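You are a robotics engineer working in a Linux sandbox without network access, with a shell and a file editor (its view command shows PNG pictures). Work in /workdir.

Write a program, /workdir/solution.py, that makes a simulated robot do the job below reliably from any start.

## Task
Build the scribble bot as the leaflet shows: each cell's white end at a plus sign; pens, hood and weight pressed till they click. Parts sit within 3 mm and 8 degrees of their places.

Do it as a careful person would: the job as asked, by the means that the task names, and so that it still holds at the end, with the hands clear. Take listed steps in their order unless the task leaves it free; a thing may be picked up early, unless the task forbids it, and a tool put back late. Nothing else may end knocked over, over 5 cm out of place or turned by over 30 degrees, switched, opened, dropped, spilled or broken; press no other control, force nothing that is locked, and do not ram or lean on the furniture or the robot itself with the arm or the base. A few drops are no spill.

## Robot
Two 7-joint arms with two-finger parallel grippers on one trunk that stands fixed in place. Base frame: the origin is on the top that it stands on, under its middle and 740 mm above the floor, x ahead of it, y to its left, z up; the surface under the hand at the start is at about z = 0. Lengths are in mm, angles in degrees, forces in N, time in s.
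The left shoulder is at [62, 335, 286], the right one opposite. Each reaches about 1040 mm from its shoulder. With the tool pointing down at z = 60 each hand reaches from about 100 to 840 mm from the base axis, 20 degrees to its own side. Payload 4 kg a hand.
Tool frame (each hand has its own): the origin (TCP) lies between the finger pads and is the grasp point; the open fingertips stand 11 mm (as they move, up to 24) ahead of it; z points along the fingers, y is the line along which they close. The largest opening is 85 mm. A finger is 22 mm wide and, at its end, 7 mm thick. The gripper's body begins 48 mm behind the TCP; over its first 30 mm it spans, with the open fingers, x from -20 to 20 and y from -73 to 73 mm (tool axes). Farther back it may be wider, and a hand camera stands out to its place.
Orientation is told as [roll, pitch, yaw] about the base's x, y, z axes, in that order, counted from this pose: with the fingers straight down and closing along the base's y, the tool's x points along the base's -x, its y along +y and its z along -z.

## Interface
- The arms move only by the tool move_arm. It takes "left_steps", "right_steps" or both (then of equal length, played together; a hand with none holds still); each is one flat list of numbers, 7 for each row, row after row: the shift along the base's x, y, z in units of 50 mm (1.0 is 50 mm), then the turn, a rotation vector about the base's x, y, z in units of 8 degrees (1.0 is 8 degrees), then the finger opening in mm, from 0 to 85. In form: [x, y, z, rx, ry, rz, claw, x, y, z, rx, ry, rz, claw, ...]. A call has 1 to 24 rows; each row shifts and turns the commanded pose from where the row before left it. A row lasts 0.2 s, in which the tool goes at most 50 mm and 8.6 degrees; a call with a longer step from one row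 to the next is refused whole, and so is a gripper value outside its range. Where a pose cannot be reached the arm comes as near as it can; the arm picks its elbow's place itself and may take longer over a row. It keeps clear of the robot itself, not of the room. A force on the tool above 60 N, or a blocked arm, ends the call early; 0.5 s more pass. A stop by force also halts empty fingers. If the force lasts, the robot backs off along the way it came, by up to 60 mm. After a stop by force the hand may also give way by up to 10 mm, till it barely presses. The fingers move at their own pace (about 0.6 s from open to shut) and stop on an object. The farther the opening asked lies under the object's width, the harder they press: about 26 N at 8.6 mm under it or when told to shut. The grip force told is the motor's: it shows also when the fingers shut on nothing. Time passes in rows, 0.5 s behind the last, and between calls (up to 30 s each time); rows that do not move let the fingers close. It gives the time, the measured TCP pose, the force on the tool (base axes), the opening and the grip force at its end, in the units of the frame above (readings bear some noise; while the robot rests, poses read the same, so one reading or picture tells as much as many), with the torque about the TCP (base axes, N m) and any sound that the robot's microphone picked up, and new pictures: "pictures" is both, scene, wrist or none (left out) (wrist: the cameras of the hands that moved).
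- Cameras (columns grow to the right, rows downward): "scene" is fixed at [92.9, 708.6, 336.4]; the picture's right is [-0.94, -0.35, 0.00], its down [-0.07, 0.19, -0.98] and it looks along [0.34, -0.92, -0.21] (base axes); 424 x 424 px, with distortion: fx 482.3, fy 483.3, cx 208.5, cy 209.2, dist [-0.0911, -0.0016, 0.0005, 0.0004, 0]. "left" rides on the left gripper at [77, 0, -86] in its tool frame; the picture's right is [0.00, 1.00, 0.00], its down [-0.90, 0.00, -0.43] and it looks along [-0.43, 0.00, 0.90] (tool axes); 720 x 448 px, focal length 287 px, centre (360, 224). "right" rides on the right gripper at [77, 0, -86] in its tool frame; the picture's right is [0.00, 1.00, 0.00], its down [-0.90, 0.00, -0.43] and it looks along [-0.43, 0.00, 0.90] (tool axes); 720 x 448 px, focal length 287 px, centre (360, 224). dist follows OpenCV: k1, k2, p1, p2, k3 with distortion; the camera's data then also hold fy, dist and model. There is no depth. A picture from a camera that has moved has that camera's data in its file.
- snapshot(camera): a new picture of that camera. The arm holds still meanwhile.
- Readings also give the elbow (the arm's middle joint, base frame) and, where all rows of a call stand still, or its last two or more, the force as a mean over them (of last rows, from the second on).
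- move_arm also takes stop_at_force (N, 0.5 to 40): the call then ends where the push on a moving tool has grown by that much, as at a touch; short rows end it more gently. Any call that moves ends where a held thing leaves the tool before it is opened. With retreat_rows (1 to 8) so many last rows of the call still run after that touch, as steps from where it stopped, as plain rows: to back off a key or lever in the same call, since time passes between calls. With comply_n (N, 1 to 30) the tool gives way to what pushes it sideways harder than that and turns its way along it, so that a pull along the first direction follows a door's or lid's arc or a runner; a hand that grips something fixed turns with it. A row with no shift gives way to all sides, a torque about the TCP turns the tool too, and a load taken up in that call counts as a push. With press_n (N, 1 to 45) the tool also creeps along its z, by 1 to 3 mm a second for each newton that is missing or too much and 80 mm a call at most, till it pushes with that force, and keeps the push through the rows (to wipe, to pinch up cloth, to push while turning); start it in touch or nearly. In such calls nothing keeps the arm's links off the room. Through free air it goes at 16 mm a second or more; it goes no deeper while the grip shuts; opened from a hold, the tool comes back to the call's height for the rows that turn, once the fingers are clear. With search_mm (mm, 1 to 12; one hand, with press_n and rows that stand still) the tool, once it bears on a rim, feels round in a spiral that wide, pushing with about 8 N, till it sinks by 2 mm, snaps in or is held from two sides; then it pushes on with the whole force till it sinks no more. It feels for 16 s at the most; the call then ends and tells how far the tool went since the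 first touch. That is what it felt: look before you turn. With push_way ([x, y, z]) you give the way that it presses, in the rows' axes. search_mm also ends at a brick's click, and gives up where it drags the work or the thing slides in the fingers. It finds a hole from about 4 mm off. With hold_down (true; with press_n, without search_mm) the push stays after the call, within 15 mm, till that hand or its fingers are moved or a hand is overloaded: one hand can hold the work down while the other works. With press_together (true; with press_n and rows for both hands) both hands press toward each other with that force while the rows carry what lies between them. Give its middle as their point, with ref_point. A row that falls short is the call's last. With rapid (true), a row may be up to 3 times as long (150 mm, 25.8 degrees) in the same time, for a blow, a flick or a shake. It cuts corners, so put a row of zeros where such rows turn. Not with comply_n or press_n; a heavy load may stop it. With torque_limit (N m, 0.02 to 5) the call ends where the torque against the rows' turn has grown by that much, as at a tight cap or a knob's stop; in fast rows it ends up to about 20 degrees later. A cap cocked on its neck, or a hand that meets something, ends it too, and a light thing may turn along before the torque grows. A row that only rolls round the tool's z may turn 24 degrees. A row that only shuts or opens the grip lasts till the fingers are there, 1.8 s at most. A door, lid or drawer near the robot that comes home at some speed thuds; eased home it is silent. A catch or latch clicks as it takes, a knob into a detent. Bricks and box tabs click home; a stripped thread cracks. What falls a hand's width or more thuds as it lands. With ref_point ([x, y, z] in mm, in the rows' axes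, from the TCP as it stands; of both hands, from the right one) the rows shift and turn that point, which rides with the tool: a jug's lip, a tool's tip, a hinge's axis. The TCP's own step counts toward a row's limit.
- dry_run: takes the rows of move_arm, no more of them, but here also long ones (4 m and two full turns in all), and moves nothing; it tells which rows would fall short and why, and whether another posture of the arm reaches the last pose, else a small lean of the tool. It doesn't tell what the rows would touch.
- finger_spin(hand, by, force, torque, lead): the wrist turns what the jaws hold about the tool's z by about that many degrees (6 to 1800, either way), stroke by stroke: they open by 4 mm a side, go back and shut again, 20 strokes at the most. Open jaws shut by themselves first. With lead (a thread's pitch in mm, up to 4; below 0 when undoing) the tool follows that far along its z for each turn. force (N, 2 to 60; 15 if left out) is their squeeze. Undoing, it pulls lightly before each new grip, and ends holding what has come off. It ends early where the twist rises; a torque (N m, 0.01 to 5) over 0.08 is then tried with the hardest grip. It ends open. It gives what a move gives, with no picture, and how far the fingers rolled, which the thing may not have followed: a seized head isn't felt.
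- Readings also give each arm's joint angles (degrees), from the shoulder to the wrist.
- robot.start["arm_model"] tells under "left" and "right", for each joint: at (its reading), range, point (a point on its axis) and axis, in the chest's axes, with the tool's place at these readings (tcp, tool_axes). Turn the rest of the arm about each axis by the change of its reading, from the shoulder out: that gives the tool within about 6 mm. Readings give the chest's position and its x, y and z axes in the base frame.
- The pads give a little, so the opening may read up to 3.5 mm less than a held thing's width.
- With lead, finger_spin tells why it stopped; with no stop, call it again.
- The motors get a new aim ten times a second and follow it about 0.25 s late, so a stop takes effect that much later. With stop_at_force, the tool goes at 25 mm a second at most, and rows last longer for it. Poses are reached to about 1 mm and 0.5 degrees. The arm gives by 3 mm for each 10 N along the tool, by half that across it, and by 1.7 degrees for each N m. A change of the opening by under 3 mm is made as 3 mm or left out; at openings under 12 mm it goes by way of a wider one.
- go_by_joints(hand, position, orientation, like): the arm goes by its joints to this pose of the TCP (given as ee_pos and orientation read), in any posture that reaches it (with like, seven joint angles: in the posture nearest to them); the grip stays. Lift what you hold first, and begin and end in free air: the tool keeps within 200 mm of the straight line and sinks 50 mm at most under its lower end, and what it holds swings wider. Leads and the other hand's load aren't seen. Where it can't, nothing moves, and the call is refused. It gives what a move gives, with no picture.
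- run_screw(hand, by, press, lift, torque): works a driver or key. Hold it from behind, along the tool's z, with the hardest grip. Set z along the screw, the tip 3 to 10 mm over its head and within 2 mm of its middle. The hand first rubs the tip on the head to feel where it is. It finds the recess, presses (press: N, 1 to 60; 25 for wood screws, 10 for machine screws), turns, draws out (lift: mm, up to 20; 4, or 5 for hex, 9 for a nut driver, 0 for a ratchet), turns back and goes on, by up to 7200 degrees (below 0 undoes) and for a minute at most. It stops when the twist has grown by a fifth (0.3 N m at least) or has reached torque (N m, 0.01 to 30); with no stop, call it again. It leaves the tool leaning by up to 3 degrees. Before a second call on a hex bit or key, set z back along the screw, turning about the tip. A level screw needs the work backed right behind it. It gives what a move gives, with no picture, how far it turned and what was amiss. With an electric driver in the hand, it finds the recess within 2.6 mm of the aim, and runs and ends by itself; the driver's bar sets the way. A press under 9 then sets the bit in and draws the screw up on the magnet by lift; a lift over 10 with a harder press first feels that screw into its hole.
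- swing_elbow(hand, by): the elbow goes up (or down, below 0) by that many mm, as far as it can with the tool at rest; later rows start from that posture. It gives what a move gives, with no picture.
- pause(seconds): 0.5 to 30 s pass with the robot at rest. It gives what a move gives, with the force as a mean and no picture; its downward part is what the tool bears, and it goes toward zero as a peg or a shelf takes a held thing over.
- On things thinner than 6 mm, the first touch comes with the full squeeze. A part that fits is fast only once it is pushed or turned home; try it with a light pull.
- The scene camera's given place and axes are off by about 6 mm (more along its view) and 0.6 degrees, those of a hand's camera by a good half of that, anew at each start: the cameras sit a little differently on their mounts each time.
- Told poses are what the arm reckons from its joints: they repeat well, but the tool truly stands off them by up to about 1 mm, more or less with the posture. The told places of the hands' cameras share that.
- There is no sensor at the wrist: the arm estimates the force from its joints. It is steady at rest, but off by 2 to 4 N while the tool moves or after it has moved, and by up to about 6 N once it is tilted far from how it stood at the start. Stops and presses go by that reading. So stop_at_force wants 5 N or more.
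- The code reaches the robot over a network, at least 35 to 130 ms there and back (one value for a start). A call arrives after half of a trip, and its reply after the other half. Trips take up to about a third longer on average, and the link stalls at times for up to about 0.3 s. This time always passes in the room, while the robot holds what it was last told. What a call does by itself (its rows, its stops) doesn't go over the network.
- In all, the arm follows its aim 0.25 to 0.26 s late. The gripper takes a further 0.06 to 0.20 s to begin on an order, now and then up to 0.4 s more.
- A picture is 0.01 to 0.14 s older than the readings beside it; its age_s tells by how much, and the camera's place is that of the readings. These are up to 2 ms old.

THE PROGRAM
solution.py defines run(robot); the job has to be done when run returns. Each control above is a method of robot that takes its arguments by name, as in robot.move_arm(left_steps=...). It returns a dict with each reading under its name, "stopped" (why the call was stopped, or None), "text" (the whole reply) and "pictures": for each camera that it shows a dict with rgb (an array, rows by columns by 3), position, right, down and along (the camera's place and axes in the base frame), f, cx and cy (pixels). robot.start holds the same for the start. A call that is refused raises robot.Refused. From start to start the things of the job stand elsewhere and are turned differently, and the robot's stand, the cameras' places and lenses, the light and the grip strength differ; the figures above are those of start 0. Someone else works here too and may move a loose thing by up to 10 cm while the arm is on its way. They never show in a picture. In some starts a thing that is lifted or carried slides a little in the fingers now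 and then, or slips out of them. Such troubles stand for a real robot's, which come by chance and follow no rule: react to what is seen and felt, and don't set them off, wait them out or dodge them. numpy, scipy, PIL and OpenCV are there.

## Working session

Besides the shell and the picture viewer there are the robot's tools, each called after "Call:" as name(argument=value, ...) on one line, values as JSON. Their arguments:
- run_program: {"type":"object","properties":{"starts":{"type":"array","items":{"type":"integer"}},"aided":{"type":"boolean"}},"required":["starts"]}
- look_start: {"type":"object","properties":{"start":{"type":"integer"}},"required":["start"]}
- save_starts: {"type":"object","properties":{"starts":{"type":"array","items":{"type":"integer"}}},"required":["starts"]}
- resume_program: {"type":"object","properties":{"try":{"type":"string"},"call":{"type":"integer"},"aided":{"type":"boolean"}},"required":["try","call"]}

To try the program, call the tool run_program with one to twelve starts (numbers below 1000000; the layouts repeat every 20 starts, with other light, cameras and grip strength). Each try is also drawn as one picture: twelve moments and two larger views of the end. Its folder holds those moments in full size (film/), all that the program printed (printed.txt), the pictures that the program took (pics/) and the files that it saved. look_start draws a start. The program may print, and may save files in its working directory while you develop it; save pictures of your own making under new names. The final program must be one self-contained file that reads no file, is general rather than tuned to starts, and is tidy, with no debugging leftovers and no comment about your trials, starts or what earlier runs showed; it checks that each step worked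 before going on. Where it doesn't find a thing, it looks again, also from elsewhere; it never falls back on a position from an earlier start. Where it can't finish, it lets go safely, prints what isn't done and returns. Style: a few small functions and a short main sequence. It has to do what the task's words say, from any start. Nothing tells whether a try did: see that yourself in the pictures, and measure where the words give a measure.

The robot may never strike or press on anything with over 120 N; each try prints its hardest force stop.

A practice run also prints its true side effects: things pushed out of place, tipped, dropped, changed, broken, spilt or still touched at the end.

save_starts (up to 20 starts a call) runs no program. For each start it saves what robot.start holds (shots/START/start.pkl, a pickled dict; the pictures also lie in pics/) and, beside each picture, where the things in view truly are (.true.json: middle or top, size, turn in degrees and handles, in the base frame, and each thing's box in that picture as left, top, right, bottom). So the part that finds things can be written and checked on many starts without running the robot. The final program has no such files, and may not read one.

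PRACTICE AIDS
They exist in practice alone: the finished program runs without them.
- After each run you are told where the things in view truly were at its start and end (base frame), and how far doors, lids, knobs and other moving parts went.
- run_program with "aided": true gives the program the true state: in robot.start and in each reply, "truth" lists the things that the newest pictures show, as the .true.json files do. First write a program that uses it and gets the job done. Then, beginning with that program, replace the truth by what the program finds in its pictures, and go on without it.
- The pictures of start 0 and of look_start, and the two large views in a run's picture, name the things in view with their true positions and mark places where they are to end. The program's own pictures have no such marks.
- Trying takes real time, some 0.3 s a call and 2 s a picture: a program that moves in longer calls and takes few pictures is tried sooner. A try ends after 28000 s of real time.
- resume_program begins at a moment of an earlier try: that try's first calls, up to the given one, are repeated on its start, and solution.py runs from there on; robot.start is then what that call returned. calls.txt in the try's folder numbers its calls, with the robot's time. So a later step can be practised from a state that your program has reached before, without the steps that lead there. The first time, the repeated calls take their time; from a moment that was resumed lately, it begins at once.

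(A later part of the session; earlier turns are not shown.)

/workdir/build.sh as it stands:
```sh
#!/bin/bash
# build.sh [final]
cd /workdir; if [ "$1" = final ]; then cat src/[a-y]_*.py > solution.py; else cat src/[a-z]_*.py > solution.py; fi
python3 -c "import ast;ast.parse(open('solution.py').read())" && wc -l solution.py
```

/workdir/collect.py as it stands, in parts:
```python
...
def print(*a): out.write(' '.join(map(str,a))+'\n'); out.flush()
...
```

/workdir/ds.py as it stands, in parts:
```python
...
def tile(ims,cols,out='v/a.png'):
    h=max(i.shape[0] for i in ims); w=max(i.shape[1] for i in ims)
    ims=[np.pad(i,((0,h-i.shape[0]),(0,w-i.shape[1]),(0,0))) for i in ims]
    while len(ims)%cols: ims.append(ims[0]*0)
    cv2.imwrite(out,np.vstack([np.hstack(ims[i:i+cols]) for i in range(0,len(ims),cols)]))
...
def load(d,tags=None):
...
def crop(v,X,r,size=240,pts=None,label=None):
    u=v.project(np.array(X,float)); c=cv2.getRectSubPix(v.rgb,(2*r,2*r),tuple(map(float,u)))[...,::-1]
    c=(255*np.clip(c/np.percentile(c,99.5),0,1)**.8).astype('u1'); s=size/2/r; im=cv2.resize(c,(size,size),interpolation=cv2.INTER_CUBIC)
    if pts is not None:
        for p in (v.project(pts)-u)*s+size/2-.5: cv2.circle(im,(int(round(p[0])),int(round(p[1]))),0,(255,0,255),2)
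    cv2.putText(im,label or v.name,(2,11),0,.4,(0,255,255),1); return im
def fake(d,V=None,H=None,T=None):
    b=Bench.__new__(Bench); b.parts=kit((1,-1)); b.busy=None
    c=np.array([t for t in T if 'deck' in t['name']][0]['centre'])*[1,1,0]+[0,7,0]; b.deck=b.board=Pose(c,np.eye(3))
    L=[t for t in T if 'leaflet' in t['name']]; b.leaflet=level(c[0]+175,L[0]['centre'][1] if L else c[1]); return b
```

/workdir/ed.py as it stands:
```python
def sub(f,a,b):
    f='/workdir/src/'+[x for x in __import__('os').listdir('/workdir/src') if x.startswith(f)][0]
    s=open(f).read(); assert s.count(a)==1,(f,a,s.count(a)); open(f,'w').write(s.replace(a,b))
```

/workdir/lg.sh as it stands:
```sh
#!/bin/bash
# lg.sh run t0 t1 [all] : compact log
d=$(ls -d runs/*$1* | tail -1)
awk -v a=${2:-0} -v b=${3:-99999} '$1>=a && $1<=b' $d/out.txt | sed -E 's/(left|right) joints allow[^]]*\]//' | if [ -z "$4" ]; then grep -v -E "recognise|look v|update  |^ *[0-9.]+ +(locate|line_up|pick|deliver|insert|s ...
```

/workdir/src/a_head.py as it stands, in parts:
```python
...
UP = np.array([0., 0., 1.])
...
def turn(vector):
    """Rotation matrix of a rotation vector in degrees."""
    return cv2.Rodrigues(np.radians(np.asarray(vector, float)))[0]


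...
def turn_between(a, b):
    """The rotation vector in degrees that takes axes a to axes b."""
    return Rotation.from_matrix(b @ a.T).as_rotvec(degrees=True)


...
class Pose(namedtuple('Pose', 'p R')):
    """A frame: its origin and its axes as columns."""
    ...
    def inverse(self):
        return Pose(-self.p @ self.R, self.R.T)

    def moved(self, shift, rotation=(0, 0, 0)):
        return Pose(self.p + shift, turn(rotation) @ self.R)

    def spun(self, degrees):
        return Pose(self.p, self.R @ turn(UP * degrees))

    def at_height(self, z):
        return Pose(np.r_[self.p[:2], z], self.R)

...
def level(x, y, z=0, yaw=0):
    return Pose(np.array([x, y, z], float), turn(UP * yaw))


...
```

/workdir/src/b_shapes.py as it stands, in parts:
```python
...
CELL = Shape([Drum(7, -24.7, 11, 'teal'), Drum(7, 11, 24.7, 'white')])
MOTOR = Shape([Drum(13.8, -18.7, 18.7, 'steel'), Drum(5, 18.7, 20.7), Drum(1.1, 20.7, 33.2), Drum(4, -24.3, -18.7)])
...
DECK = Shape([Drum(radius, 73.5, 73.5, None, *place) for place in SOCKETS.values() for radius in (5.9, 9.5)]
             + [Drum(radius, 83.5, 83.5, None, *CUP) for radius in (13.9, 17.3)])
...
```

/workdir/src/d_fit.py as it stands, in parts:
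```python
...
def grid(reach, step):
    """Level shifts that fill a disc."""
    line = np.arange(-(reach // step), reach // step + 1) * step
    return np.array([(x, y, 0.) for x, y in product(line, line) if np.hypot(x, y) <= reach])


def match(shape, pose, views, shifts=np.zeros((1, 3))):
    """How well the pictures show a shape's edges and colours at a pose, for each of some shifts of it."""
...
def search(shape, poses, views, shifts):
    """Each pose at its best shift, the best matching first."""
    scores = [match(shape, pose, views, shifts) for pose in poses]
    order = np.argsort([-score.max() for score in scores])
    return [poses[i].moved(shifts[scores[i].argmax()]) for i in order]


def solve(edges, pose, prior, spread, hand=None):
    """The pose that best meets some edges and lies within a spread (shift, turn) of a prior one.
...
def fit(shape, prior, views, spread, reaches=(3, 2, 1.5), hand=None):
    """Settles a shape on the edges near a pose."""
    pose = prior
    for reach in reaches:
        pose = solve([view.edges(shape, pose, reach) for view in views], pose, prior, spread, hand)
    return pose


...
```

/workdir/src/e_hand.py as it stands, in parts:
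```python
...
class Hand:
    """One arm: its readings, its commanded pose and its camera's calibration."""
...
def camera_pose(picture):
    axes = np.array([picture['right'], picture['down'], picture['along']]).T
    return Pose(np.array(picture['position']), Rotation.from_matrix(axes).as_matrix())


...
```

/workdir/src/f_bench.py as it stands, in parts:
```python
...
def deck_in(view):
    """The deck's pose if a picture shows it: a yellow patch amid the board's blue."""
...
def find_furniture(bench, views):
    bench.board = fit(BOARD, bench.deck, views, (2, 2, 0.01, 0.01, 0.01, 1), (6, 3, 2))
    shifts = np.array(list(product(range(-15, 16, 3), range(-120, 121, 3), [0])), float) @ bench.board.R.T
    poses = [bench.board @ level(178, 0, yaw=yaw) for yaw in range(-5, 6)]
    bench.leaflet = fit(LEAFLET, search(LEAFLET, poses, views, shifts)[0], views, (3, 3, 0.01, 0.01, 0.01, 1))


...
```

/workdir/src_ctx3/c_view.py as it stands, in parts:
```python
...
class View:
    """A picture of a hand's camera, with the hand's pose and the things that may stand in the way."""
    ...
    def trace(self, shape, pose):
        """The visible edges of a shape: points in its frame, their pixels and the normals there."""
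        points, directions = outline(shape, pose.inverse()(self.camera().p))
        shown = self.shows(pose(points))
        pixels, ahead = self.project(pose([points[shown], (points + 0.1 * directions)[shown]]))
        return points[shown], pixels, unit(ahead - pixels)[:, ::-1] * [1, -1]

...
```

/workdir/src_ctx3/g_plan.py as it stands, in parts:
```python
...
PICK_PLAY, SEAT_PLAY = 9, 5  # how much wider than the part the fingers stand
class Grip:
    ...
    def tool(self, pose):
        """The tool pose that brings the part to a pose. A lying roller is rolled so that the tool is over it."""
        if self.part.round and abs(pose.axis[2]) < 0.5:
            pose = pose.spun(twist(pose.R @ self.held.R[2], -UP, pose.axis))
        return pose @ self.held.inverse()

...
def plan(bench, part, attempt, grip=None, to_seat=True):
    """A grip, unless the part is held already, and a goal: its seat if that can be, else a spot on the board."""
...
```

Call:
run_program(starts=[2,7,10,11], aided=true)

```text
start 2: the program ran to its end; ended at 1080 s after 580 calls; force stops 0; side effects: none; picture: runs/014_start2/film.png
truly, at the start (base frame, mm): round cell middle [420.0, 232.0, 19.0], turned -75.0 degrees; round cell middle [231.0, 190.0, 19.0], turned 121.0 degrees; shaker motor middle [466.0, -119.0, 41.0], turned -151.0 degrees; red felt pen middle [385.0, 265.0, 57.0], turned -90.0 degrees; blue felt pen middle [385.0, 210.0, 57.0], turned -90.0 degrees; green felt pen middle [385.0, 155.0, 57.0], turned -90.0 degrees; motor hood middle [456.0, -267.0, 29.0], turned -68.0 degrees; wobble weight middle [204.0, -33.0, 18.0], turned 44.0 degrees; bot deck middle [330.0, -7.0, 71.0], turned -90.0 degrees; bot leaflet middle [607.0, -4.0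, 133.0], turned -93.0 degrees; blue project board middle [330.0, 0.0, 31.0], turned -90.0 degrees; green club t-shirt middle [619.0, 410.0, 35.0], its own corners (two of the hem, then the upper outer ends) [[538.0, 415.0, 2.0], [614.0, 433.0, 1.0], [635.0, 312.0, 1.0], [558.0, 483.0, 3.0]], the middle of its top edge [710.0, 358.0, 2.0], 17% lying open
truly, at the end (base frame, mm): round cell middle [420.0, 232.0, 19.0], turned -75.0 degrees; round cell middle [390.0, -235.0, 19.0], turned 30.0 degrees; shaker motor middle [466.0, -119.0, 41.0], turned -151.0 degrees; red felt pen middle [385.0, 265.0, 57.0], turned -90.0 degrees; blue felt pen middle [385.0, 210.0, 57.0], turned -90.0 degrees; green felt pen middle [385.0, 155.0, 57.0], turned -90.0 degrees; motor hood middle [456.0, -267.0, 29.0], turned -68.0 degrees; wobble weight middle [204.0, -33.0, 18.0], turned 44.0 degrees; green club t-shirt middle [619.0, 410.0, 35.0], its own corners (two of the hem, then the upper outer ends) [[538.0, 415.0, 2.0], [614.0, 433.0, 1.0], [635.0, 312.0, 1.0], [558.0, 483.0, 3.0]], the middle of its top edge [710.0, 358.0, 2.0], 17% lying open; bot deck middle [330.0, -7.0, 71.0], turned -90.0 degrees; bot leaflet middle [607.0, -4.0, 133.0], turned -93.0 degrees; blue project board middle [330.0, 0.0, 31.0], turned -90.0 degrees
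Stopped: the cell could not be seated.
Not done: cell, cell, motor, hood, green pen, blue pen, red pen, weight
t=1079 cpu=76 views=89 ['deliver:cell@267', 'deliver:cell@342', 'deliver:cell@406', 'deliver:cell@487', 'deliver:cell@572', 'deliver:cell@657', 'deliver:cell@716', 'deliver:cell@778', 'pick:cell@838', 'deliver:cell@942', 'deliver:cell@1010', 'deliver:cell@1078']

start 7: the program ran to its end; ended at 1334 s after 841 calls; force stops 0; side effects: none; picture: runs/014_start7/film.png
truly, at the start (base frame, mm): round cell middle [240.0, 317.0, 19.0], turned 131.0 degrees; round cell middle [212.0, 240.0, 19.0], turned -162.0 degrees; shaker motor middle [464.0, -144.0, 41.0], turned 37.0 degrees; red felt pen middle [385.0, 315.0, 57.0], turned -90.0 degrees; blue felt pen middle [385.0, 260.0, 57.0], turned -90.0 degrees; green felt pen middle [385.0, 205.0, 57.0], turned -90.0 degrees; motor hood middle [145.0, -145.0, 20.0], turned -90.0 degrees; wobble weight middle [270.0, -239.0, 18.0], turned -117.0 degrees; bot deck middle [330.0, 43.0, 71.0], turned -90.0 degrees; blue project board middle [330.0, 50.0, 31.0], turned -90.0 degrees; green club t-shirt middle [619.0, 460.0, 35.0], its own corners (two of the hem, then the upper outer ends) [[538.0, 465.0, 2.0], [614.0, 483.0, 1.0], [635.0, 362.0, 1.0], [558.0, 533.0, 3.0]], the middle of its top edge [711.0, 408.0, 2.0], 17% lying open; bot leaflet middle [607.0, 30.0, 133.0], turned -90.0 degrees
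truly, at the end (base frame, mm): round cell middle [347.0, 81.0, 69.0], turned 90.0 degrees; round cell middle [314.0, 81.0, 69.0], turned -90.0 degrees; shaker motor middle [464.0, -144.0, 41.0], turned 37.0 degrees; red felt pen middle [385.0, 315.0, 57.0], turned -90.0 degrees; blue felt pen middle [385.0, 260.0, 57.0], turned -90.0 degrees; green felt pen middle [385.0, 205.0, 57.0], turned -90.0 degrees; motor hood middle [145.0, -145.0, 20.0], turned -90.0 degrees; wobble weight middle [270.0, -239.0, 18.0], turned -117.0 degrees; green club t-shirt middle [619.0, 460.0, 35.0], its own corners (two of the hem, then the upper outer ends) [[538.0, 465.0, 2.0], [614.0, 483.0, 1.0], [635.0, 362.0, 1.0], [558.0, 533.0, 3.0]], the middle of its top edge [711.0, 408.0, 2.0], 17% lying open; blue club t-shirt middle [620.0, -362.0, 37.0], its own corners (two of the hem, then the upper outer ends) [[632.0, -430.0, 2.0], [602.0, -385.0, 2.0], [610.0, -252.0, 1.0], [683.0, -376.0, 5.0]], the middle of its top edge [627.0, -325.0, 56.0], 17% lying open; bot leaflet middle [607.0, 30.0, 133.0], turned -90.0 degrees
Stopped: the motor is not to be found.
Not done: motor, hood, green pen, blue pen, red pen, weight
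t=1334 cpu=78 views=135 ['deliver:cell@242', 'in_seat:cell@511', 'deliver:cell@566', 'pick:cell@751', 'deliver:cell@908']

start 10: the program ran to its end; ended at 1151 s after 666 calls; force stops 0; side effects: none; picture: runs/014_start10/film.png
truly, at the start (base frame, mm): round cell middle [421.0, 275.0, 19.0], turned 104.0 degrees; round cell middle [257.0, 187.0, 19.0], turned 47.0 degrees; shaker motor middle [427.0, -116.0, 41.0], turned 76.0 degrees; red felt pen middle [385.0, 265.0, 57.0], turned -90.0 degrees; blue felt pen middle [385.0, 210.0, 57.0], turned -90.0 degrees; green felt pen middle [385.0, 155.0, 57.0], turned -90.0 degrees; motor hood middle [339.0, -273.0, 29.0], turned -99.0 degrees; wobble weight middle [164.0, -160.0, 7.0], turned 105.0 degrees; bot deck middle [330.0, -7.0, 71.0], turned -90.0 degrees; bot leaflet middle [604.0, 45.0, 133.0], turned -89.0 degrees; blue project board middle [330.0, 0.0, 31.0], turned -90.0 degrees; green club t-shirt middle [619.0, 410.0, 35.0], its own corners (two of the hem, then the upper outer ends) [[538.0, 415.0, 2.0], [614.0, 433.0, 1.0], [635.0, 312.0, 1.0], [558.0, 483.0, 3.0]], the middle of its top edge [711.0, 358.0, 2.0], 17% lying open
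truly, at the end (base frame, mm): round cell middle [314.0, 32.0, 69.0], turned -90.0 degrees; round cell middle [346.0, 32.0, 69.0], turned 90.0 degrees; red felt pen middle [282.0, 48.0, 59.0], turned 119.0 degrees; blue felt pen middle [378.0, 47.0, 59.0], turned 166.0 degrees; green felt pen middle [330.0, -62.0, 59.0], turned 164.0 degrees; motor hood middle [330.0, -22.0, 93.0], turned 34.0 degrees; wobble weight middle [330.0, -32.0, 118.0], turned -90.0 degrees; bot deck middle [330.0, -7.0, 71.0], turned -90.0 degrees; blue project board middle [330.0, 0.0, 31.0], turned -90.0 degrees; green club t-shirt middle [619.0, 410.0, 35.0], its own corners (two of the hem, then the upper outer ends) [[538.0, 415.0, 2.0], [614.0, 433.0, 1.0], [635.0, 312.0, 1.0], [558.0, 483.0, 3.0]], the middle of its top edge [711.0, 358.0, 2.0], 17% lying open; bot leaflet middle [604.0, 45.0, 133.0], turned -89.0 degrees
The scribble bot is built.
t=1151 cpu=79 views=95 ['deliver:cell@327', 'refused', 'carry:weight@990', 'refused', 'carry:weight@990', 'deliver:weight@1018']

start 11: the program ran to its end; ended at 934 s after 564 calls; force stops 0; side effects: none; picture: runs/014_start11/film.png
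truly, at the start (base frame, mm): round cell middle [229.0, 169.0, 19.0], turned 39.0 degrees; round cell middle [202.0, 68.0, 19.0], turned 58.0 degrees; shaker motor middle [511.0, -176.0, 14.0], turned 101.0 degrees; red felt pen middle [385.0, 265.0, 57.0], turned -90.0 degrees; blue felt pen middle [385.0, 210.0, 57.0], turned -90.0 degrees; green felt pen middle [385.0, 155.0, 57.0], turned -90.0 degrees; motor hood middle [213.0, -31.0, 29.0], turned 134.0 degrees; wobble weight middle [457.0, -253.0, 18.0], turned -32.0 degrees; bot deck middle [330.0, -7.0, 71.0], turned -90.0 degrees; bot leaflet middle [607.0, 61.0, 133.0], turned -87.0 degrees; blue project board middle [330.0, 0.0, 31.0], turned -90.0 degrees; green club t-shirt middle [619.0, 410.0, 35.0], its own corners (two of the hem, then the upper outer ends) [[538.0, 415.0, 2.0], [614.0, 433.0, 1.0], [635.0, 312.0, 1.0], [558.0, 483.0, 3.0]], the middle of its top edge [710.0, 358.0, 2.0], 17% lying open; blue club t-shirt middle [620.0, -412.0, 37.0], its own corners (two of the hem, then the upper outer ends) [[632.0, -479.0, 2.0], [602.0, -435.0, 2.0], [611.0, -302.0, 1.0], [684.0, -426.0, 5.0]], the middle of its top edge [627.0, -375.0, 56.0], 17% lying open
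truly, at the end (base frame, mm): round cell middle [385.0, -263.0, 19.0], turned 30.0 degrees; round cell middle [202.0, 68.0, 19.0], turned 58.0 degrees; shaker motor middle [511.0, -176.0, 14.0], turned 101.0 degrees; red felt pen middle [385.0, 265.0, 57.0], turned -90.0 degrees; blue felt pen middle [385.0, 210.0, 57.0], turned -90.0 degrees; green felt pen middle [385.0, 155.0, 57.0], turned -90.0 degrees; motor hood middle [213.0, -31.0, 29.0], turned 134.0 degrees; wobble weight middle [457.0, -253.0, 18.0], turned -32.0 degrees; green club t-shirt middle [619.0, 410.0, 35.0], its own corners (two of the hem, then the upper outer ends) [[538.0, 415.0, 2.0], [614.0, 433.0, 1.0], [635.0, 312.0, 1.0], [558.0, 483.0, 3.0]], the middle of its top edge [710.0, 358.0, 2.0], 17% lying open; bot deck middle [330.0, -7.0, 71.0], turned -90.0 degrees; blue club t-shirt middle [620.0, -412.0, 37.0], its own corners (two of the hem, then the upper outer ends) [[632.0, -479.0, 2.0], [602.0, -435.0, 2.0], [611.0, -302.0, 1.0], [684.0, -426.0, 5.0]], the middle of its top edge [627.0, -375.0, 56.0], 17% lying open
Stopped: the cell could not be seated.
Not done: cell, cell, motor, hood, green pen, blue pen, red pen, weight
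t=934 cpu=74 views=86 ['deliver:cell@236', 'deliver:cell@313', 'deliver:cell@371', 'deliver:cell@435', '492:left the', 'carry:cell@492', 'deliver:cell@495', 'deliver:cell@560', 'deliver:cell@635', 'deliver:cell@689', 'deliver:cell@756', 'deliver:cell@809', 'deliver:cell@870', 'deliver:cell@932']
```

```bash
cd /workdir; ./lg.sh 014_start2 170 490 | cut -c1-200 | head -50
```

```text
 230.2 update -> True cell <[231.7 189.5 18.9] ax[-51 86 0] hx-149> TRUTH[231.0, 190.0, 19.0] yaw121.0 tilt0 err[0.7 -0.5 -0.1] 
 230.2 plan -> [G(left cell w14 held<[0.3 0. 21.2] ax[-97 0 26] hx90>) Goal(board 6 <[272.4 -155.5 18.9] ax[100 0 0] hx90>)] 
 248.4 lastlook <[231.1 189.3 18.9] ax[-51 86 0] hx-149> d [0.4 0.8 -0. ] 0.66
 251.4 #124 m l [234.1 185.1 39.6] F [-0.5 0. 0.5] w 23.20 stop_at_force: 8 
 252.7 pick -> True 
 258.6 carry -> True 
 260.9 measure_held  <[-0.2 0.4 21.8] ax[-97 0 25] hx90> m0.64 TRUTH[271.0, -155.0, 54.0] yaw0.0 tilt0 err[0.8 0. -0.2] 
 263.1 measure_held  <[-0.3 0.3 21.9] ax[-97 1 25] hx89> m0.67 TRUTH[272.0, -156.0, 31.0] yaw0.0 tilt1 err[0.3 0.6 0.1] 
 264.5 #134 m l [265.7 -156. 39.7] F [0.2 -0.9 2.7] w 14.10 stop_at_force: 6 
 264.5 set_down -> True 
 267.2 deliver -> False 
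 305.5 update -> True cell <[270.1 -155.3 18.9] ax[100 -1 0] hx90> TRUTH[271.0, -156.0, 19.0] yaw0.0 tilt0 err[-0.9 0.7 -0.1] 
 305.5 plan -> [G(left cell w14 held<[0. -0. 20.] ax[100 0 0] hx-90>) Goal(board 10 <[416.2 -59.2 18.9] ax[87 50 0] hx120>)] 
 325.3 lastlook <[270.4 -156. 18.9] ax[100 0 0] hx90> d [0.3 0.3 0. ] 0.86
 328.5 #167 m l [270. -155.3 38.6] F [0.7 -0.8 2.1] w 22.70 stop_at_force: 8 
 329.6 pick -> True 
 333.1 carry -> True 
 335.0 measure_held  <[0.2 0.1 19.5] ax[100 0 -4] hx-90> m0.78 TRUTH[417.0, -59.0, 54.0] yaw30.0 tilt1 err[-0.7 -0.3 0.5] 
 337.2 measure_held  <[0.4 0.1 19.1] ax[100 0 -5] hx-90> m0.79 TRUTH[417.0, -59.0, 31.0] yaw30.0 tilt3 err[-0.3 -0.7 0.7] 
 338.9 #177 m l [417.1 -59.7 39.7] F [0. -0.2 -0.1] w 14.10 stop_at_force: 6 TOUCH
 338.9 set_down -> True 
 341.6 deliver -> False 
 376.7 update -> True cell <[416.4 -59.9 18.9] ax[86 51 0] hx120> TRUTH[417.0, -60.0, 19.0] yaw30.0 tilt0 err[-0.6 0.1 -0.1] 
 376.7 plan -> [G(left cell w14 held<[-0. 0. 20.] ax[-100 0 0] hx90>) Goal(board 6 <[272.4 -155.5 18.9] ax[-100 0 0] hx-90>)] 
 387.6 lastlook <[416.8 -59.6 18.9] ax[86 51 0] hx121> d [0.3 0.2 -0. ] 0.79
 390.6 #205 m l [416.5 -59.4 38.2] F [-1.7 0.1 2.5] w 23.20 stop_at_force: 8 
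 391.6 pick -> True 
 397.3 carry -> True 
 399.6 measure_held  <[-1. 0.2 21.4] ax[-100 0 1] hx90> m0.76 TRUTH[272.0, -156.0, 54.0] yaw180.0 tilt2 err[-0.4 -0.1 -0.8] 
 401.8 measure_held  <[-1.1 0.4 21.7] ax[-100 -1 0] hx90> m0.77 TRUTH[272.0, -156.0, 32.0] yaw180.0 tilt1 err[0. -0. -1.5] 
 403.2 #215 m l [273.6 -155.8 39.4] F [0.7 -0.3 2.4] w 14.10 stop_at_force: 6 
 403.2 set_down -> True 
 405.9 deliver -> False 
 451.3 update -> True cell <[274.1 -154.7 18.9] ax[-100 -2 0] hx-89> TRUTH[273.0, -155.0, 19.0] yaw-179.0 tilt0 err[1.1 0.3 -0.1] 
 451.3 plan -> [G(left cell w14 held<[0. -0. 20.] ax[100 0 0] hx-90>) Goal(board 10 <[416.2 -59.2 18.9] ax[-87 50 0] hx-120>)] 
 470.6 lastlook <[274.8 -154.9 18.9] ax[-100 -2 0] hx-89> d [-0.3 -0.3 0. ] 0.88
 473.6 #248 m l [274.7 -154.9 38.3] F [-0.7 -1.7 1.2] w 22.70 stop_at_force: 8 
 474.9 pick -> True 
 478.3 carry -> True 
 480.3 measure_held  <[0.6 0.2 19.2] ax[100 0 -5] hx-90> m0.89 TRUTH[415.0, -59.0, 54.0] yaw150.0 tilt1 err[1. 0.2 0.3] 
 482.5 measure_held  <[0.8 0.3 18.9] ax[100 -1 -4] hx-90> m0.84 TRUTH[415.0, -60.0, 31.0] yaw150.0 tilt3 err[0.7 0.7 0.7] 
 484.3 #258 m l [415.7 -60.3 39.6] F [0.4 -0.9 2.2] w 14.10 stop_at_force: 6 TOUCH
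 484.3 set_down -> True 
 486.9 deliver -> False 
```

```bash
cd /workdir && ./lg.sh 014_start7 440 600 | cut -c1-200 | head -40;  grep -E "update ->|recognise" runs/014_start7/out.txt | awk '$1>1000' | cut -c1-170 | head -24; grep -B3 -A3 REFUSED runs/014_start10/out.txt | cut -c1-260 | head -12
```

```text
 450.0 lastlook <[212.5 241.2 19. ] ax[-95 -30 0] hx-72> d [0. -0.3 -0. ] 0.75
 453.0 #267 m r [212.4 241.1 38.3] F [1.8 -0.1 -0.7] w 23.50 stop_at_force: 8 
 454.0 pick -> True 
 458.0 carry -> True 
 459.8 measure_held  <[-7. -0.8 30.2] ax[-100 0 -3] hx90> m0.85 TRUTH[314.0, 81.0, 117.0] yaw-90.0 tilt2 err[-0.7 -5.9 -10.7] 
 459.8 measure_deck  <[331.3 49.2 0. ] ax[0 0 100] hx0> yaw0.3 m0.34 
 461.8 measure_held  <[-7. -0.8 30.2] ax[-100 -1 -3] hx91> m0.83 TRUTH[316.0, 86.0, 106.0] yaw-89.0 tilt2 err[-0.7 -4.9 -11. ] 
 461.8 measure_deck  <[330.8 49.2 0. ] ax[0 0 100] hx-0> yaw-0.3 m0.31 
 464.6 #278 m r [315.9 88.2 99.5] F [0.2 0.3 2.3] w 13.90 stop_at_force: 6 TOUCH
 465.9 #279 m r [316.1 88.3 99.3] F [1.1 -0.7 7.6] w 13.90 press_n: 8 
 465.9 insert -> True 
 468.9 deliver -> True 
 492.2 shown_in_seat -> False cell d[-0.3 -1.1 3.4] rot[6.9 -0.1 -4.1] m0.40 TRUTH[315.0, 86.0, 75.0] yaw-92.0 tilt18 err[-0.3 -5.5 -2.6] 
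 511.1 shown_in_seat -> False cell d[-0.5 0.6 4.2] rot[2.9 -0. -1.3] m0.61 TRUTH[315.0, 86.0, 75.0] yaw-92.0 tilt18 err[-0.6 -3.9 -1.8] 
 511.1 in_seat -> False 
 537.5 update -> True cell <[314. 87.5 69.5] ax[-1 -100 0] hx-1> TRUTH[315.0, 86.0, 75.0] yaw-92.0 tilt18 err[-1. 1.5 -5.5] 
 537.5 plan -> [G(left cell w14 held<[4.4 0. 22.3] ax[-97 0 -26] hx92>) Goal(board 4 <[272.8 -106.1 19. ] ax[-100 0 0] hx-90>)] 
 549.7 lastlook <[314.2 85.9 69.5] ax[0 -100 0] hx0> d [0.1 -0.6 0. ] 0.83
 552.6 #334 m l [314.2 75.7 89.8] F [1.3 0.1 -0.3] w 23.10 stop_at_force: 8 
 553.7 pick -> True 
 557.7 carry -> True 
 560.1 measure_held  <[4. -0.2 22. ] ax[-99 -1 -10] hx91> m0.81 TRUTH[273.0, -107.0, 60.0] yaw-180.0 tilt18 err[-0.5 0.9 -5.4] 
 562.3 measure_held  <[4. -0.3 21.6] ax[-100 0 -6] hx90> m0.83 TRUTH[275.0, -107.0, 37.0] yaw-180.0 tilt11 err[-1.8 0.6 -5.3] 
 563.6 #344 m l [267. -106.2 39.3] F [1.9 0.5 -0.7] w 13.90 stop_at_force: 6 
 563.6 set_down -> True 
 566.1 deliver -> False 
1040.8    recognise -> [0.54 <[ 459.7 -142.7   30.5] ax[  0   0 100] hx-31>]  (0.5s)
1040.8    recognise -> [0.31 <[ 449.4 -141.8   35.8] ax[41  0 91] hx90>]  (0.4s)
1040.8    recognise -> [0.16 <[ 488.6 -167.9   13.8] ax[100   2   0] hx91>]  (0.5s)
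1040.8    recognise -> [0.20 <[488.2 -95.1  13.8] ax[100  -1   0] hx90>]  (0.6s)
1040.8   update -> False motor <[ 466.6 -140.5   30.9] ax[  0   0 100] hx-26> TRUTH[464.0, -144.0, 41.0] yaw37.0 tilt0 err[ 2.6  3.5 -5.7] (2.2s)
1088.4    recognise -> [0.72 <[ 460.5 -140.8   24.3] ax[  0   0 100] hx-5>]  (0.5s)
1088.4    recognise -> [0.10 <[  28.1 -200.3   16. ] ax[-62 -77  12] hx-39>]  (0.3s)
1088.4    recognise -> [0.15 <[ 24.4 224.6  13.8] ax[63 78  0] hx141>]  (0.3s)
1088.4    recognise -> [0.13 <[ 18.7 117.6  18.6] ax[37  5 93] hx91>]  (0.3s)
1088.4   update -> True motor <[ 460.5 -140.8   24.3] ax[  0   0 100] hx-5> TRUTH[464.0, -144.0, 41.0] yaw37.0 tilt0 err[ -3.5   3.2 -12.3] (1.8s)
1120.5    recognise -> [0.53 <[ 460.7 -141.5   36.3] ax[  0   0 100] hx-8>]  (0.5s)
1120.5    recognise -> [0.24 <[ 509.7 -149.5   35.6] ax[-34  27  90] hx-134>]  (0.5s)
1120.5    recognise -> [0.42 <[ 457.4 -141.    24.3] ax[  0   0 100] hx-3>]  (0.4s)
1120.5    recognise -> [0.42 <[ 457.4 -141.    24.3] ax[  0   0 100] hx-4>]  (0.5s)
1120.5   update -> False motor <[ 460.5 -140.8   24.3] ax[  0   0 100] hx-5> TRUTH[464.0, -144.0, 41.0] yaw37.0 tilt0 err[ -3.5   3.2 -12.3] (2.1s)
1170.2    recognise -> [0.66 <[ 464.6 -148.7   36.3] ax[  0   0 100] hx-7>]  (0.5s)
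1170.2    recognise -> [0.03 <[ 20.7 157.4  23.8] ax[41  1 91] hx90>]  (0.3s)
1170.2    recognise -> [0.03 <[ 38.1 123.2  13.8] ax[71 70  0] hx135>]  (0.3s)
1170.2    recognise -> [0.09 <[29.  76.8 11.7] ax[-78 -62 -11] hx-51>]  (0.3s)
1170.2   update -> True motor <[ 464.6 -148.7   36.3] ax[  0   0 100] hx-7> TRUTH[464.0, -144.0, 41.0] yaw37.0 tilt0 err[ 0.6 -4.7 -0.3] (1.8s)
1206.0    recognise -> [0.50 <[ 461.1 -147.1   36.3] ax[  0   0 100] hx-7>]  (0.5s)
1206.0    recognise -> [0.45 <[ 460.5 -144.6   36.3] ax[  0   0 100] hx-0>]  (0.5s)
1206.0    recognise -> [0.21 <[ 443.9 -137.9   35.7] ax[ 34 -27  90] hx47>]  (0.4s)
1206.0    recognise -> [0.12 <[ 465.2 -179.5   13.8] ax[-25 -97   0] hx-14>]  (0.5s)
 988.4  deliver  G(left weight w31.5 held<[ 4.8 -0.5 20.5] ax[ 71   0 -71] hx90>) Goal(board 4 <[ 407.4 -247.9   25.6] ax[  0   0 100] hx-90>)
 988.4   carry  G(left weight w31.5 held<[ 4.8 -0.5 20.5] ax[ 71   0 -71] hx90>) <[ 389.5 -248.5   36.7] ax[ 71   0 -71] hx-0>
 990.3    #573 m l [ 152.9 -161.8  259.5] F [-2.6 -0.6  1.5] w 32.30  
 990.3    REFUSED go_by_joints it found no way there; nothing moved
 990.3   carry -> False  (0.1s)
 990.3   plan -> [G(left weight w31.5 held<[ 4.8 -0.5 20.5] ax[ 71   0 -71] hx90>) Goal(board 7 <[ 279.4 -219.9   25.9] ax[  0   0 100] hx-90>)]  (6.1s)
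 990.3   carry  G(left weight w31.5 held<[ 4.8 -0.5 20.5] ax[ 71   0 -71] hx90>) <[ 261.5 -220.5   37. ] ax[ 71   0 -71] hx-0>
 990.3    REFUSED go_by_joints it found no way there; nothing moved
 990.3   carry -> False  (0.1s)
 990.3   plan -> [G(left weight w31.5 held<[ 4.8 -0.5 20.5] ax[ 71   0 -71] hx90>) Goal(board 9 <[ 407.4 -247.9   25.9] ax[  0   0 100] hx150>)]  (6.2s)
 990.3   carry  G(left weight w31.5 held<[ 4.8 -0.5 20.5] ax[ 71   0 -71] hx90>) <[ 415.8 -232.2   37. ] ax[-35 -61 -71] hx-120>
```

```bash
cd /workdir && grep "calibrate ->" runs/014_*/out.txt | cut -c1-220; cat > ov.py <<'EOF'
# ov.py run t0 t1 part [r] : crops with overlays round the true place of a part
from ds import *
KEY={'green pen': 'green felt', 'blue pen': 'blue felt', 'red pen': 'red felt', 'motor': 'shaker'}
def getrun(name):
    d=sorted(glob.glob(f'runs/*{name}'))[-1]; L=pickle.load(open(d+'/log.pkl','rb')); V,H,T=load(d); b=fake(0,V,H,T)
    for v,l in zip(V,L): v.t=l['t']; v.l=l; v.name=l['file'][1:4]+l['side'][0]
    find_furniture(b,[v for v in V if v.tag=="survey"][:8]); return b,V
def true_at(v,name,near=None):
    ts=[t for t in v.truth if KEY.get(name,name) in t['name']]
    return min(ts,key=lambda t:0 if near is None else np.linalg.norm(np.array(t['centre'])-near)) if ts else None
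EOF
cat > t21.py <<'EOF'
from ov import *
b,V=getrun('014_start7'); ims=[]
for v in V:
    if 459<v.t<462 or 559<v.t<563:
        h=v.tool@Pose(*v.l['held']); p=v.tool@Pose(*v.l['prior'])
        ims+= [crop(v,p.p,80,300),crop(v,p.p,80,300,h(v.trace(CELL,h)[0]))] + ([crop(v,p.p,80,300,p(v.trace(CELL,p)[0]))] if v.t<460 else [])
ims=ims[:4]
m=level(464,-144,36.3)
for v in V:
    if (1000<v.t<1041 or 1090<v.t<1121) and v.tag=='locate': ims.append(crop(v,m.p,70,300,m(v.trace(MOTOR,m)[0])[::2]))
tile(ims[:8],4)
EOF
python3 t21.py
```

```text
runs/014_start10/out.txt:  46.3 calibrate -> [v0 v1 v2 v3] <[330.4  -0.4   0. ] ax[  0   0 100] hx-0> lens [-0.33, -2.91, 6.05, -0.48, -0.01, -0.01, 0.54] tone [-0.13, 0.12, 4.39] (0.6s)
runs/014_start10/out.txt:  91.0 calibrate -> [v4 v5 v6 v7] <[330.1  -0.    0. ] ax[  0   0 100] hx1> lens [0.48, 0.56, 5.69, -0.18, -0.27, -0.12, 0.19] tone [-0.18, 0.15, 4.28] (0.5s)
runs/014_start11/out.txt:  47.6 calibrate -> [v0 v1 v2 v3] <[330.2   0.    0. ] ax[  0   0 100] hx0> lens [-0.84, -1.04, 0.13, 0.09, 0.04, 0.06, 0.13] tone [-0.26, 0.22, 4.13] (0.6s)
runs/014_start11/out.txt:  93.1 calibrate -> [v4 v5 v6 v7] <[328.9   0.5   0. ] ax[  0   0 100] hx-0> lens [-1.99, -0.96, -3.3, -0.14, 0.01, 0.06, 0.16] tone [-0.18, 0.18, 4.19] (0.5s)
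runs/014_start2/out.txt:  47.2 calibrate -> [v0 v1 v2 v3] <[330.2  -0.1   0. ] ax[  0   0 100] hx0> lens [-0.84, -0.23, -1.41, -0.04, -0.11, -0.05, -0.04] tone [-0.22, 0.17, 4.26] (0.6s)
runs/014_start2/out.txt:  93.2 calibrate -> [v4 v5 v6 v7] <[329.9   0.6   0. ] ax[  0   0 100] hx0> lens [-3.6, 3.79, 0.07, -0.51, -0.1, 0.05, -0.03] tone [-0.2, 0.17, 4.32] (0.6s)
runs/014_start7/out.txt:  51.8 calibrate -> [v0 v1 v2 v3] <[329.9  49.9   0. ] ax[  0   0 100] hx0> lens [1.93, 1.12, -3.18, -0.25, 0.49, 0.19, -0.14] tone [-0.21, 0.16, 4.57] (0.6s)
runs/014_start7/out.txt:  97.2 calibrate -> [v4 v5 v6 v7] <[329.9  50.3   0. ] ax[  0   0 100] hx-0> lens [-5.3, 5.23, 1.93, -0.59, 0.29, 0.29, 0.16] tone [-0.21, 0.16, 4.47] (0.5s)
```

View /workdir/v/a.png

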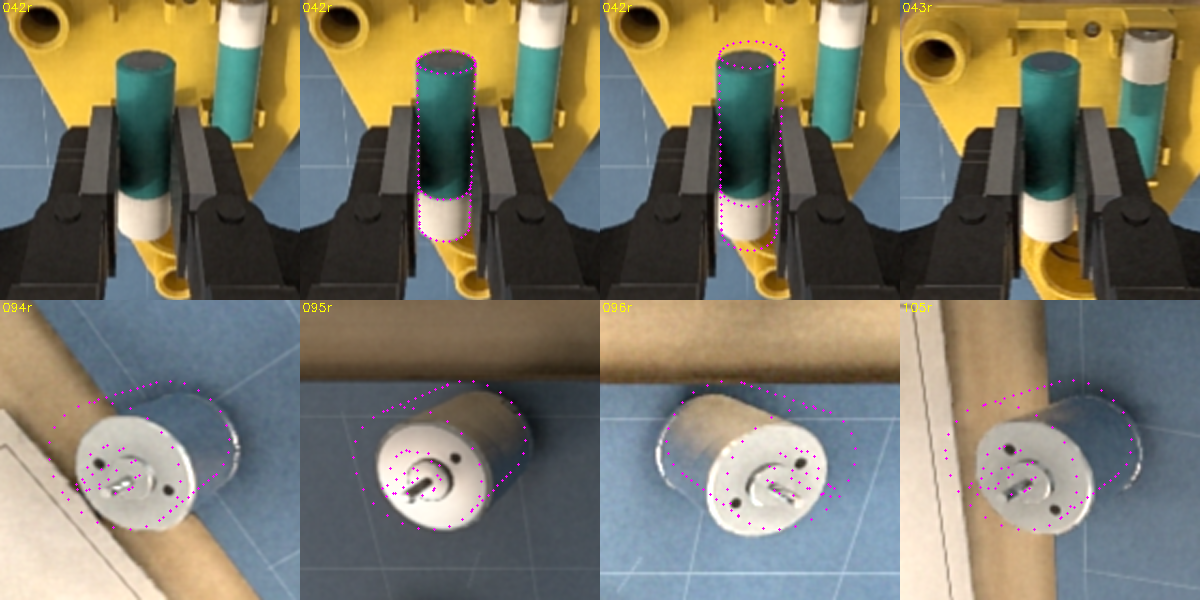

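```bash
cd /workdir && cat > t22.py <<'EOF'
from ov import *
b,V=getrun('014_start7')
for i in (0,4,5,6,7,12,13,42,94):
    v=V[i]; p=v.l['pic']; cam=v.tool.inverse()@camera_pose(p)
    print(v.name,v.t,{k:(np.round(x,2) if k!='model' else x) for k,x in p.items() if k in('f','fy','cx','cy','dist','age_s')},cam.p,turn_between(v.hand.mount.R,cam.R),'m%.2f'%match(DECK,b.deck,[v])[0])
print(list(V[0].l['pic']))
for f in sorted(glob.glob('shots/*/start.pkl')):
    s=pickle.load(open(f,'rb')); print(f.split('/')[1],[(round(s['pictures'][k]['f']),'dist' in s['pictures'][k]) for k in('left','right')],end='; ')
EOF
python3 t22.py
```

```text
000l 26.1 {'f': np.float64(286.7), 'cx': np.float64(360.0), 'cy': np.float64(224.0), 'age_s': np.float64(0.05)} [ 75.91  -0.71 -87.27] [ 0.   -0.01 -0.01] m0.72
004r 71.8 {'f': np.float64(286.7), 'cx': np.float64(360.0), 'cy': np.float64(224.0), 'age_s': np.float64(0.04)} [ 77.36   0.06 -86.74] [ 0.04  0.02 -0.04] m0.47
005r 80.3 {'f': np.float64(286.7), 'cx': np.float64(360.0), 'cy': np.float64(224.0), 'age_s': np.float64(0.04)} [ 77.39  -0.09 -86.5 ] [-0.03 -0.04  0.01] m0.60
006r 88.7 {'f': np.float64(286.7), 'cx': np.float64(360.0), 'cy': np.float64(224.0), 'age_s': np.float64(0.03)} [ 77.03  -0.35 -86.77] [-0.06  0.   -0.02] m0.42
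007r 97.2 {'f': np.float64(286.7), 'cx': np.float64(360.0), 'cy': np.float64(224.0), 'age_s': np.float64(0.05)} [ 77.12   0.25 -86.94] [-0.03  0.06 -0.04] m0.58
012l 145.2 {'f': np.float64(286.7), 'cx': np.float64(360.0), 'cy': np.float64(224.0), 'age_s': np.float64(0.04)} [ 76.    -0.73 -86.9 ] [-0.03 -0.01  0.03] m0.71
013l 149.3 {'f': np.float64(286.7), 'cx': np.float64(360.0), 'cy': np.float64(224.0), 'age_s': np.float64(0.03)} [ 76.    -0.63 -86.9 ] [-0.02 -0.02  0.02] m0.75
042r 459.8 {'f': np.float64(286.7), 'cx': np.float64(360.0), 'cy': np.float64(224.0), 'age_s': np.float64(0.05)} [ 77.65  -0.1  -86.87] [-0.02 -0.09 -0.1 ] m0.29
094r 1023.3 {'f': np.float64(286.7), 'cx': np.float64(360.0), 'cy': np.float64(224.0), 'age_s': np.float64(0.06)} [ 77.11   0.15 -87.1 ] [-0.05  0.02 -0.06] m0.00
['position', 'right', 'down', 'along', 'f', 'cx', 'cy', 'age_s']
0 [(287, False), (287, False)]; 1 [(287, False), (287, False)]; 10 [(287, False), (287, False)]; 11 [(287, False), (287, False)]; 12 [(287, False), (287, False)]; 13 [(287, False), (287, False)]; 14 [(287, False), (287, False)]; 15 [(287, False), (287, False)]; 16 [(287, False), (287, False)]; 17 [(287, False), (287, False)]; 18 [(287, False), (287, False)]; 19 [(287, False), (287, False)]; 2 [(287, False), (287, False)]; 3 [(287, False), (287, False)]; 4 [(287, False), (287, False)]; 5 [(287, False), (287, False)]; 6 [(287, False), (287, False)]; 7 [(287, False), (287, False)]; 8 [(287, False), (287, False)]; 9 [(287, False), (287, False)]; 
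```

```bash
cd /workdir && cat > t23.py <<'EOF'
from ov import *
def cal(deck,hand,views,heights,sp):
    hand.lens=np.zeros(7)
    starts = [search(DECK, [deck.spun(yaw).at_height(z) for yaw in (-2, 0, 2) for z in heights], [view], grid(20, 1))[0] for view in views]
    fits=[fit(DECK, pose, [view], (5, 5, 5, 0.2, 0.2, 3)) for view, pose in zip(views, starts)]
    print('   z',[round(float(f.p[2]),1) for f in fits],[round(float(match(DECK,f,[v])[0]),2) for f,v in zip(fits,views)],end='')
    edges = [view.edges(DECK, f, 1.5) for view, f in zip(views, fits)]
    spread = (8, 8, 0.1, 0.4, 0.4, 3)
    deck = fit(DECK, solve(edges, deck, deck, spread, hand), views, spread, (2, 1.5), hand)
    print(' lens',hand.lens,[round(float(match(DECK,deck,[v])[0]),2) for v in views],deck.p[:2])
for r in ('014_start7','014_start10','014_start2','014_start11'):
    b,V=getrun(r)
    for W in (V[:4],V[4:8]):
        print(r,W[0].hand.side)
        for hs in ([0],range(-18,19,3)): cal(b.deck,W[0].hand,W,hs,0)
EOF
python3 t23.py
```

```text
014_start7 left
   z [-2.4, -4.3, -2.3, -4.2] [0.7, 0.75, 0.67, 0.75] lens [ 1.93  1.12 -3.19 -0.25  0.49  0.19 -0.14] [0.74, 0.75, 0.74, 0.75] [329.89  49.91]
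   z [-3.8, -4.3, -4.0, -4.3] [0.73, 0.75, 0.74, 0.75] lens [ 1.94  1.1  -3.16 -0.26  0.49  0.19 -0.15] [0.74, 0.75, 0.74, 0.75] [329.86  49.96]
014_start7 right
   z [-1.5, -2.6, -0.8, -1.4] [0.48, 0.63, 0.42, 0.56] lens [-5.17  4.89  1.64 -0.68  0.21  0.24  0.32] [0.47, 0.61, 0.42, 0.57] [330.01  50.44]
   z [-9.1, -10.1, -9.8, -10.4] [0.7, 0.73, 0.71, 0.72] lens [-3.14  4.59 -6.36 -0.65 -0.32 -0.07 -0.42] [0.7, 0.73, 0.71, 0.73] [329.75  49.86]
014_start10 left
   z [1.6, 6.6, 0.5, 6.5] [0.55, 0.76, 0.57, 0.75] lens [-0.34 -2.91  6.02 -0.48 -0.01 -0.    0.56] [0.75, 0.77, 0.76, 0.75] [330.38  -0.43]
   z [7.1, 6.7, 6.9, 6.6] [0.75, 0.76, 0.76, 0.75] lens [-0.34 -2.9   6.07 -0.47 -0.01 -0.    0.55] [0.75, 0.77, 0.76, 0.75] [330.26  -0.41]
014_start10 right
   z [5.1, 4.6, -0.5, 4.7] [0.77, 0.77, 0.62, 0.78] lens [ 0.47  0.55  5.75 -0.18 -0.27 -0.12  0.16] [0.77, 0.77, 0.77, 0.78] [330.16  -0.01]
   z [5.1, 4.7, 5.0, 4.8] [0.77, 0.77, 0.77, 0.78] lens [ 0.46  0.56  5.77 -0.18 -0.27 -0.12  0.15] [0.77, 0.77, 0.77, 0.78] [330.11  -0.02]
014_start2 left
   z [-1.3, -1.2, -1.3, -1.5] [0.75, 0.74, 0.74, 0.72] lens [-0.83 -0.23 -1.38 -0.04 -0.11 -0.05 -0.05] [0.75, 0.74, 0.74, 0.72] [330.22  -0.06]
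   z [-1.3, -1.2, -1.3, -1.6] [0.75, 0.74, 0.74, 0.72] lens [-0.83 -0.22 -1.41 -0.04 -0.11 -0.05 -0.04] [0.75, 0.74, 0.74, 0.72] [330.21  -0.06]
014_start2 right
   z [-2.2, -2.6, -2.4, -2.9] [0.77, 0.76, 0.78, 0.77] lens [-3.59  3.79  0.08 -0.51 -0.1   0.04 -0.03] [0.78, 0.76, 0.78, 0.77] [329.94   0.58]
   z [-2.2, -2.6, -2.4, -3.0] [0.77, 0.76, 0.78, 0.77] lens [-3.59  3.79  0.07 -0.51 -0.1   0.05 -0.03] [0.78, 0.76, 0.78, 0.77] [329.93   0.58]
014_start11 left
   z [0.9, 0.9, 0.9, 0.8] [0.77, 0.75, 0.76, 0.75] lens [-0.85 -1.04  0.16  0.08  0.05  0.06  0.12] [0.77, 0.75, 0.76, 0.75] [330.2    0.01]
   z [0.9, 0.9, 0.9, 0.8] [0.77, 0.75, 0.76, 0.75] lens [-0.85 -1.04  0.16  0.08  0.05  0.06  0.12] [0.77, 0.75, 0.76, 0.75] [330.2    0.01]
014_start11 right
   z [-2.5, -2.7, -2.6, -2.1] [0.8, 0.75, 0.78, 0.75] lens [-2.01 -0.96 -3.3  -0.14  0.01  0.06  0.16] [0.8, 0.75, 0.78, 0.75] [328.83   0.51]
   z [-2.6, -2.8, -2.6, -2.3] [0.8, 0.75, 0.78, 0.75] lens [-2.   -0.97 -3.29 -0.14  0.01  0.06  0.16] [0.8, 0.75, 0.78, 0.75] [328.85   0.52]
```

```bash
cd /workdir && python3 - <<'EOF'
from ed import sub
sub('f','''    starts = [search(DECK, [deck.spun(yaw) for yaw in (-2, 0, 2)], [view], grid(20, 1))[0] for view in views]
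''','''    guesses = [deck.spun(yaw).at_height(z) for yaw in (-2, 0, 2) for z in range(-24, 25, 3)]
    starts = [search(DECK, guesses, [view], grid(28, 1.2))[0] for view in views]
''')
sub('f',"spread = (8, 8, 0.1, 0.4, 0.4, 3)","spread = (12, 12, 0.1, 0.4, 0.4, 3)")
sub('f',"for view in views) < 0.35:","for view in views) < 0.45:")
sub('f',"[view], (5, 5, 2, 0.1, 0.1, 3))","[view], (5, 5, 6, 0.1, 0.1, 3))")
sub('d',"np.r_[spread, 3, 3, 3, 0.4, 0.4, 0.4, 0.7]","np.r_[spread, 5, 5, 6, 0.5, 0.5, 0.5, 0.6]")
sub('g',"play, lift = (SEAT_PLAY, 1.5) if","play, lift = (2, 1.5) if")
EOF
cat > t24.py <<'EOF'
from ov import *
b,V=getrun('014_start2'); b.hands=[]
import pickle
class R: 
    start=pickle.load(open('shots/2/start.pkl','rb'))
b.hands=[Hand(R,s,[]) for s in('left','right')]; rng=np.random.default_rng(0); d0=b.deck; out=[]
for k in range(12):
    b.deck=d0.moved(np.r_[rng.normal(0,.7,2),0],UP*rng.normal(0,.6)); o=''
    for p in b.parts: p.pose=None
    for p in b.parts[:2]:
        p.pose=level(250,-150+200*(k%2),19,37*k).moved(0,0)@Pose(np.zeros(3),turn([90,0,0])); g,goal=plan(b,p,0); o+='S' if goal.is_seat else 'b'; p.pose=b.deck@p.seat
    out.append(o)
print(out)
# the deck in all first pictures
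for f in sorted(glob.glob('shots/*/start.pkl')):
    R.start=s=pickle.load(open(f,'rb')); o=[]
    for side in('left','right'):
        h=Hand(R,side,[]); p=deck_in(View(h,s['pictures'][side])); o.append('-' if p is None else '%.0f,%.0f'%tuple(p.p[:2]))
    print(f.split('/')[1],*o,end='; ')
EOF
python3 t24.py; ./build.sh
```

```text
1173 solution.pyTraceback (most recent call last):
  File "/workdir/t24.py", line 11, in <module>
    p.pose=level(250,-150+200*(k%2),19,37*k).moved(0,0)@Pose(np.zeros(3),turn([90,0,0])); g,goal=plan(b,p,0); o+='S' if goal.is_seat else 'b'; p.pose=b.deck@p.seat
           ~~~~~~~~~~~~~~~~~~~~~~~~~~~~~~~~~~~~~~~^^^^^
  File "/workdir/src/a_head.py", line 72, in moved
    return Pose(self.p + shift, turn(rotation) @ self.R)
                                ~~~~^^^^^^^^^^
  File "/workdir/src/a_head.py", line 33, in turn
    return cv2.Rodrigues(np.radians(np.asarray(vector, float)))[0]
           ~~~~~~~~~~~~~^^^^^^^^^^^^^^^^^^^^^^^^^^^^^^^^^^^^^^^
cv2.error: OpenCV(4.12.0) /io/opencv/modules/calib3d/src/calibration_base.cpp:131: error: (-2:Unspecified error) in function 'void cv::Rodrigues(cv::InputArray, cv::OutputArray, cv::OutputArray)'
> Input matrix must be 1x3 or 3x1 for a rotation vector, or 3x3 for a rotation matrix:
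>     '((srcSz == Size(3, 1) || srcSz == Size(1, 3)) && srccn == 1) || (srcSz == Size(1, 1) && srccn == 3) || (srcSz == Size(3, 3) && srccn == 1)'
> where
>     'srcSz' is [1 x 4]
```

```bash
cd /workdir && sed -i 's/\.moved(0,0)@/@/' t24.py && python3 t24.py
```

```text
Traceback (most recent call last):
  File "/workdir/t24.py", line 11, in <module>
    p.pose=level(250,-150+200*(k%2),19,37*k)@Pose(np.zeros(3),turn([90,0,0])); g,goal=plan(b,p,0); o+='S' if goal.is_seat else 'b'; p.pose=b.deck@p.seat
                                                                                                             ^^^^^^^^^^^^
AttributeError: 'NoneType' object has no attribute 'is_seat'
```

```bash
cd /workdir && sed -i "s/o+='S' if goal.is_seat else 'b'/o+='-' if not goal else 'S' if goal.is_seat else 'b'/; s/-150+200\*(k%2)/-150+300*(k%2)/" t24.py && python3 t24.py
```

```text
['SS', 'SS', 'SS', 'SS', 'SS', 'SS', 'SS', 'SS', 'SS', 'SS', 'SS', 'SS']
0 334,-48 329,-47; 1 318,-0 334,-3; 10 326,0 324,0; 11 - 330,3; 12 331,-1 326,-5; 13 328,-0 327,-2; 14 279,-56 -; 15 330,-102 329,-99; 16 - 282,51; 17 - 282,-51; 18 328,4 332,-1; 19 327,1 330,3; 2 331,2 322,5; 3 - 329,104; 4 333,-1 331,-4; 5 281,49 278,49; 6 - 280,49; 7 - 324,55; 8 327,-0 330,3; 9 328,-4 328,-1; 
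```

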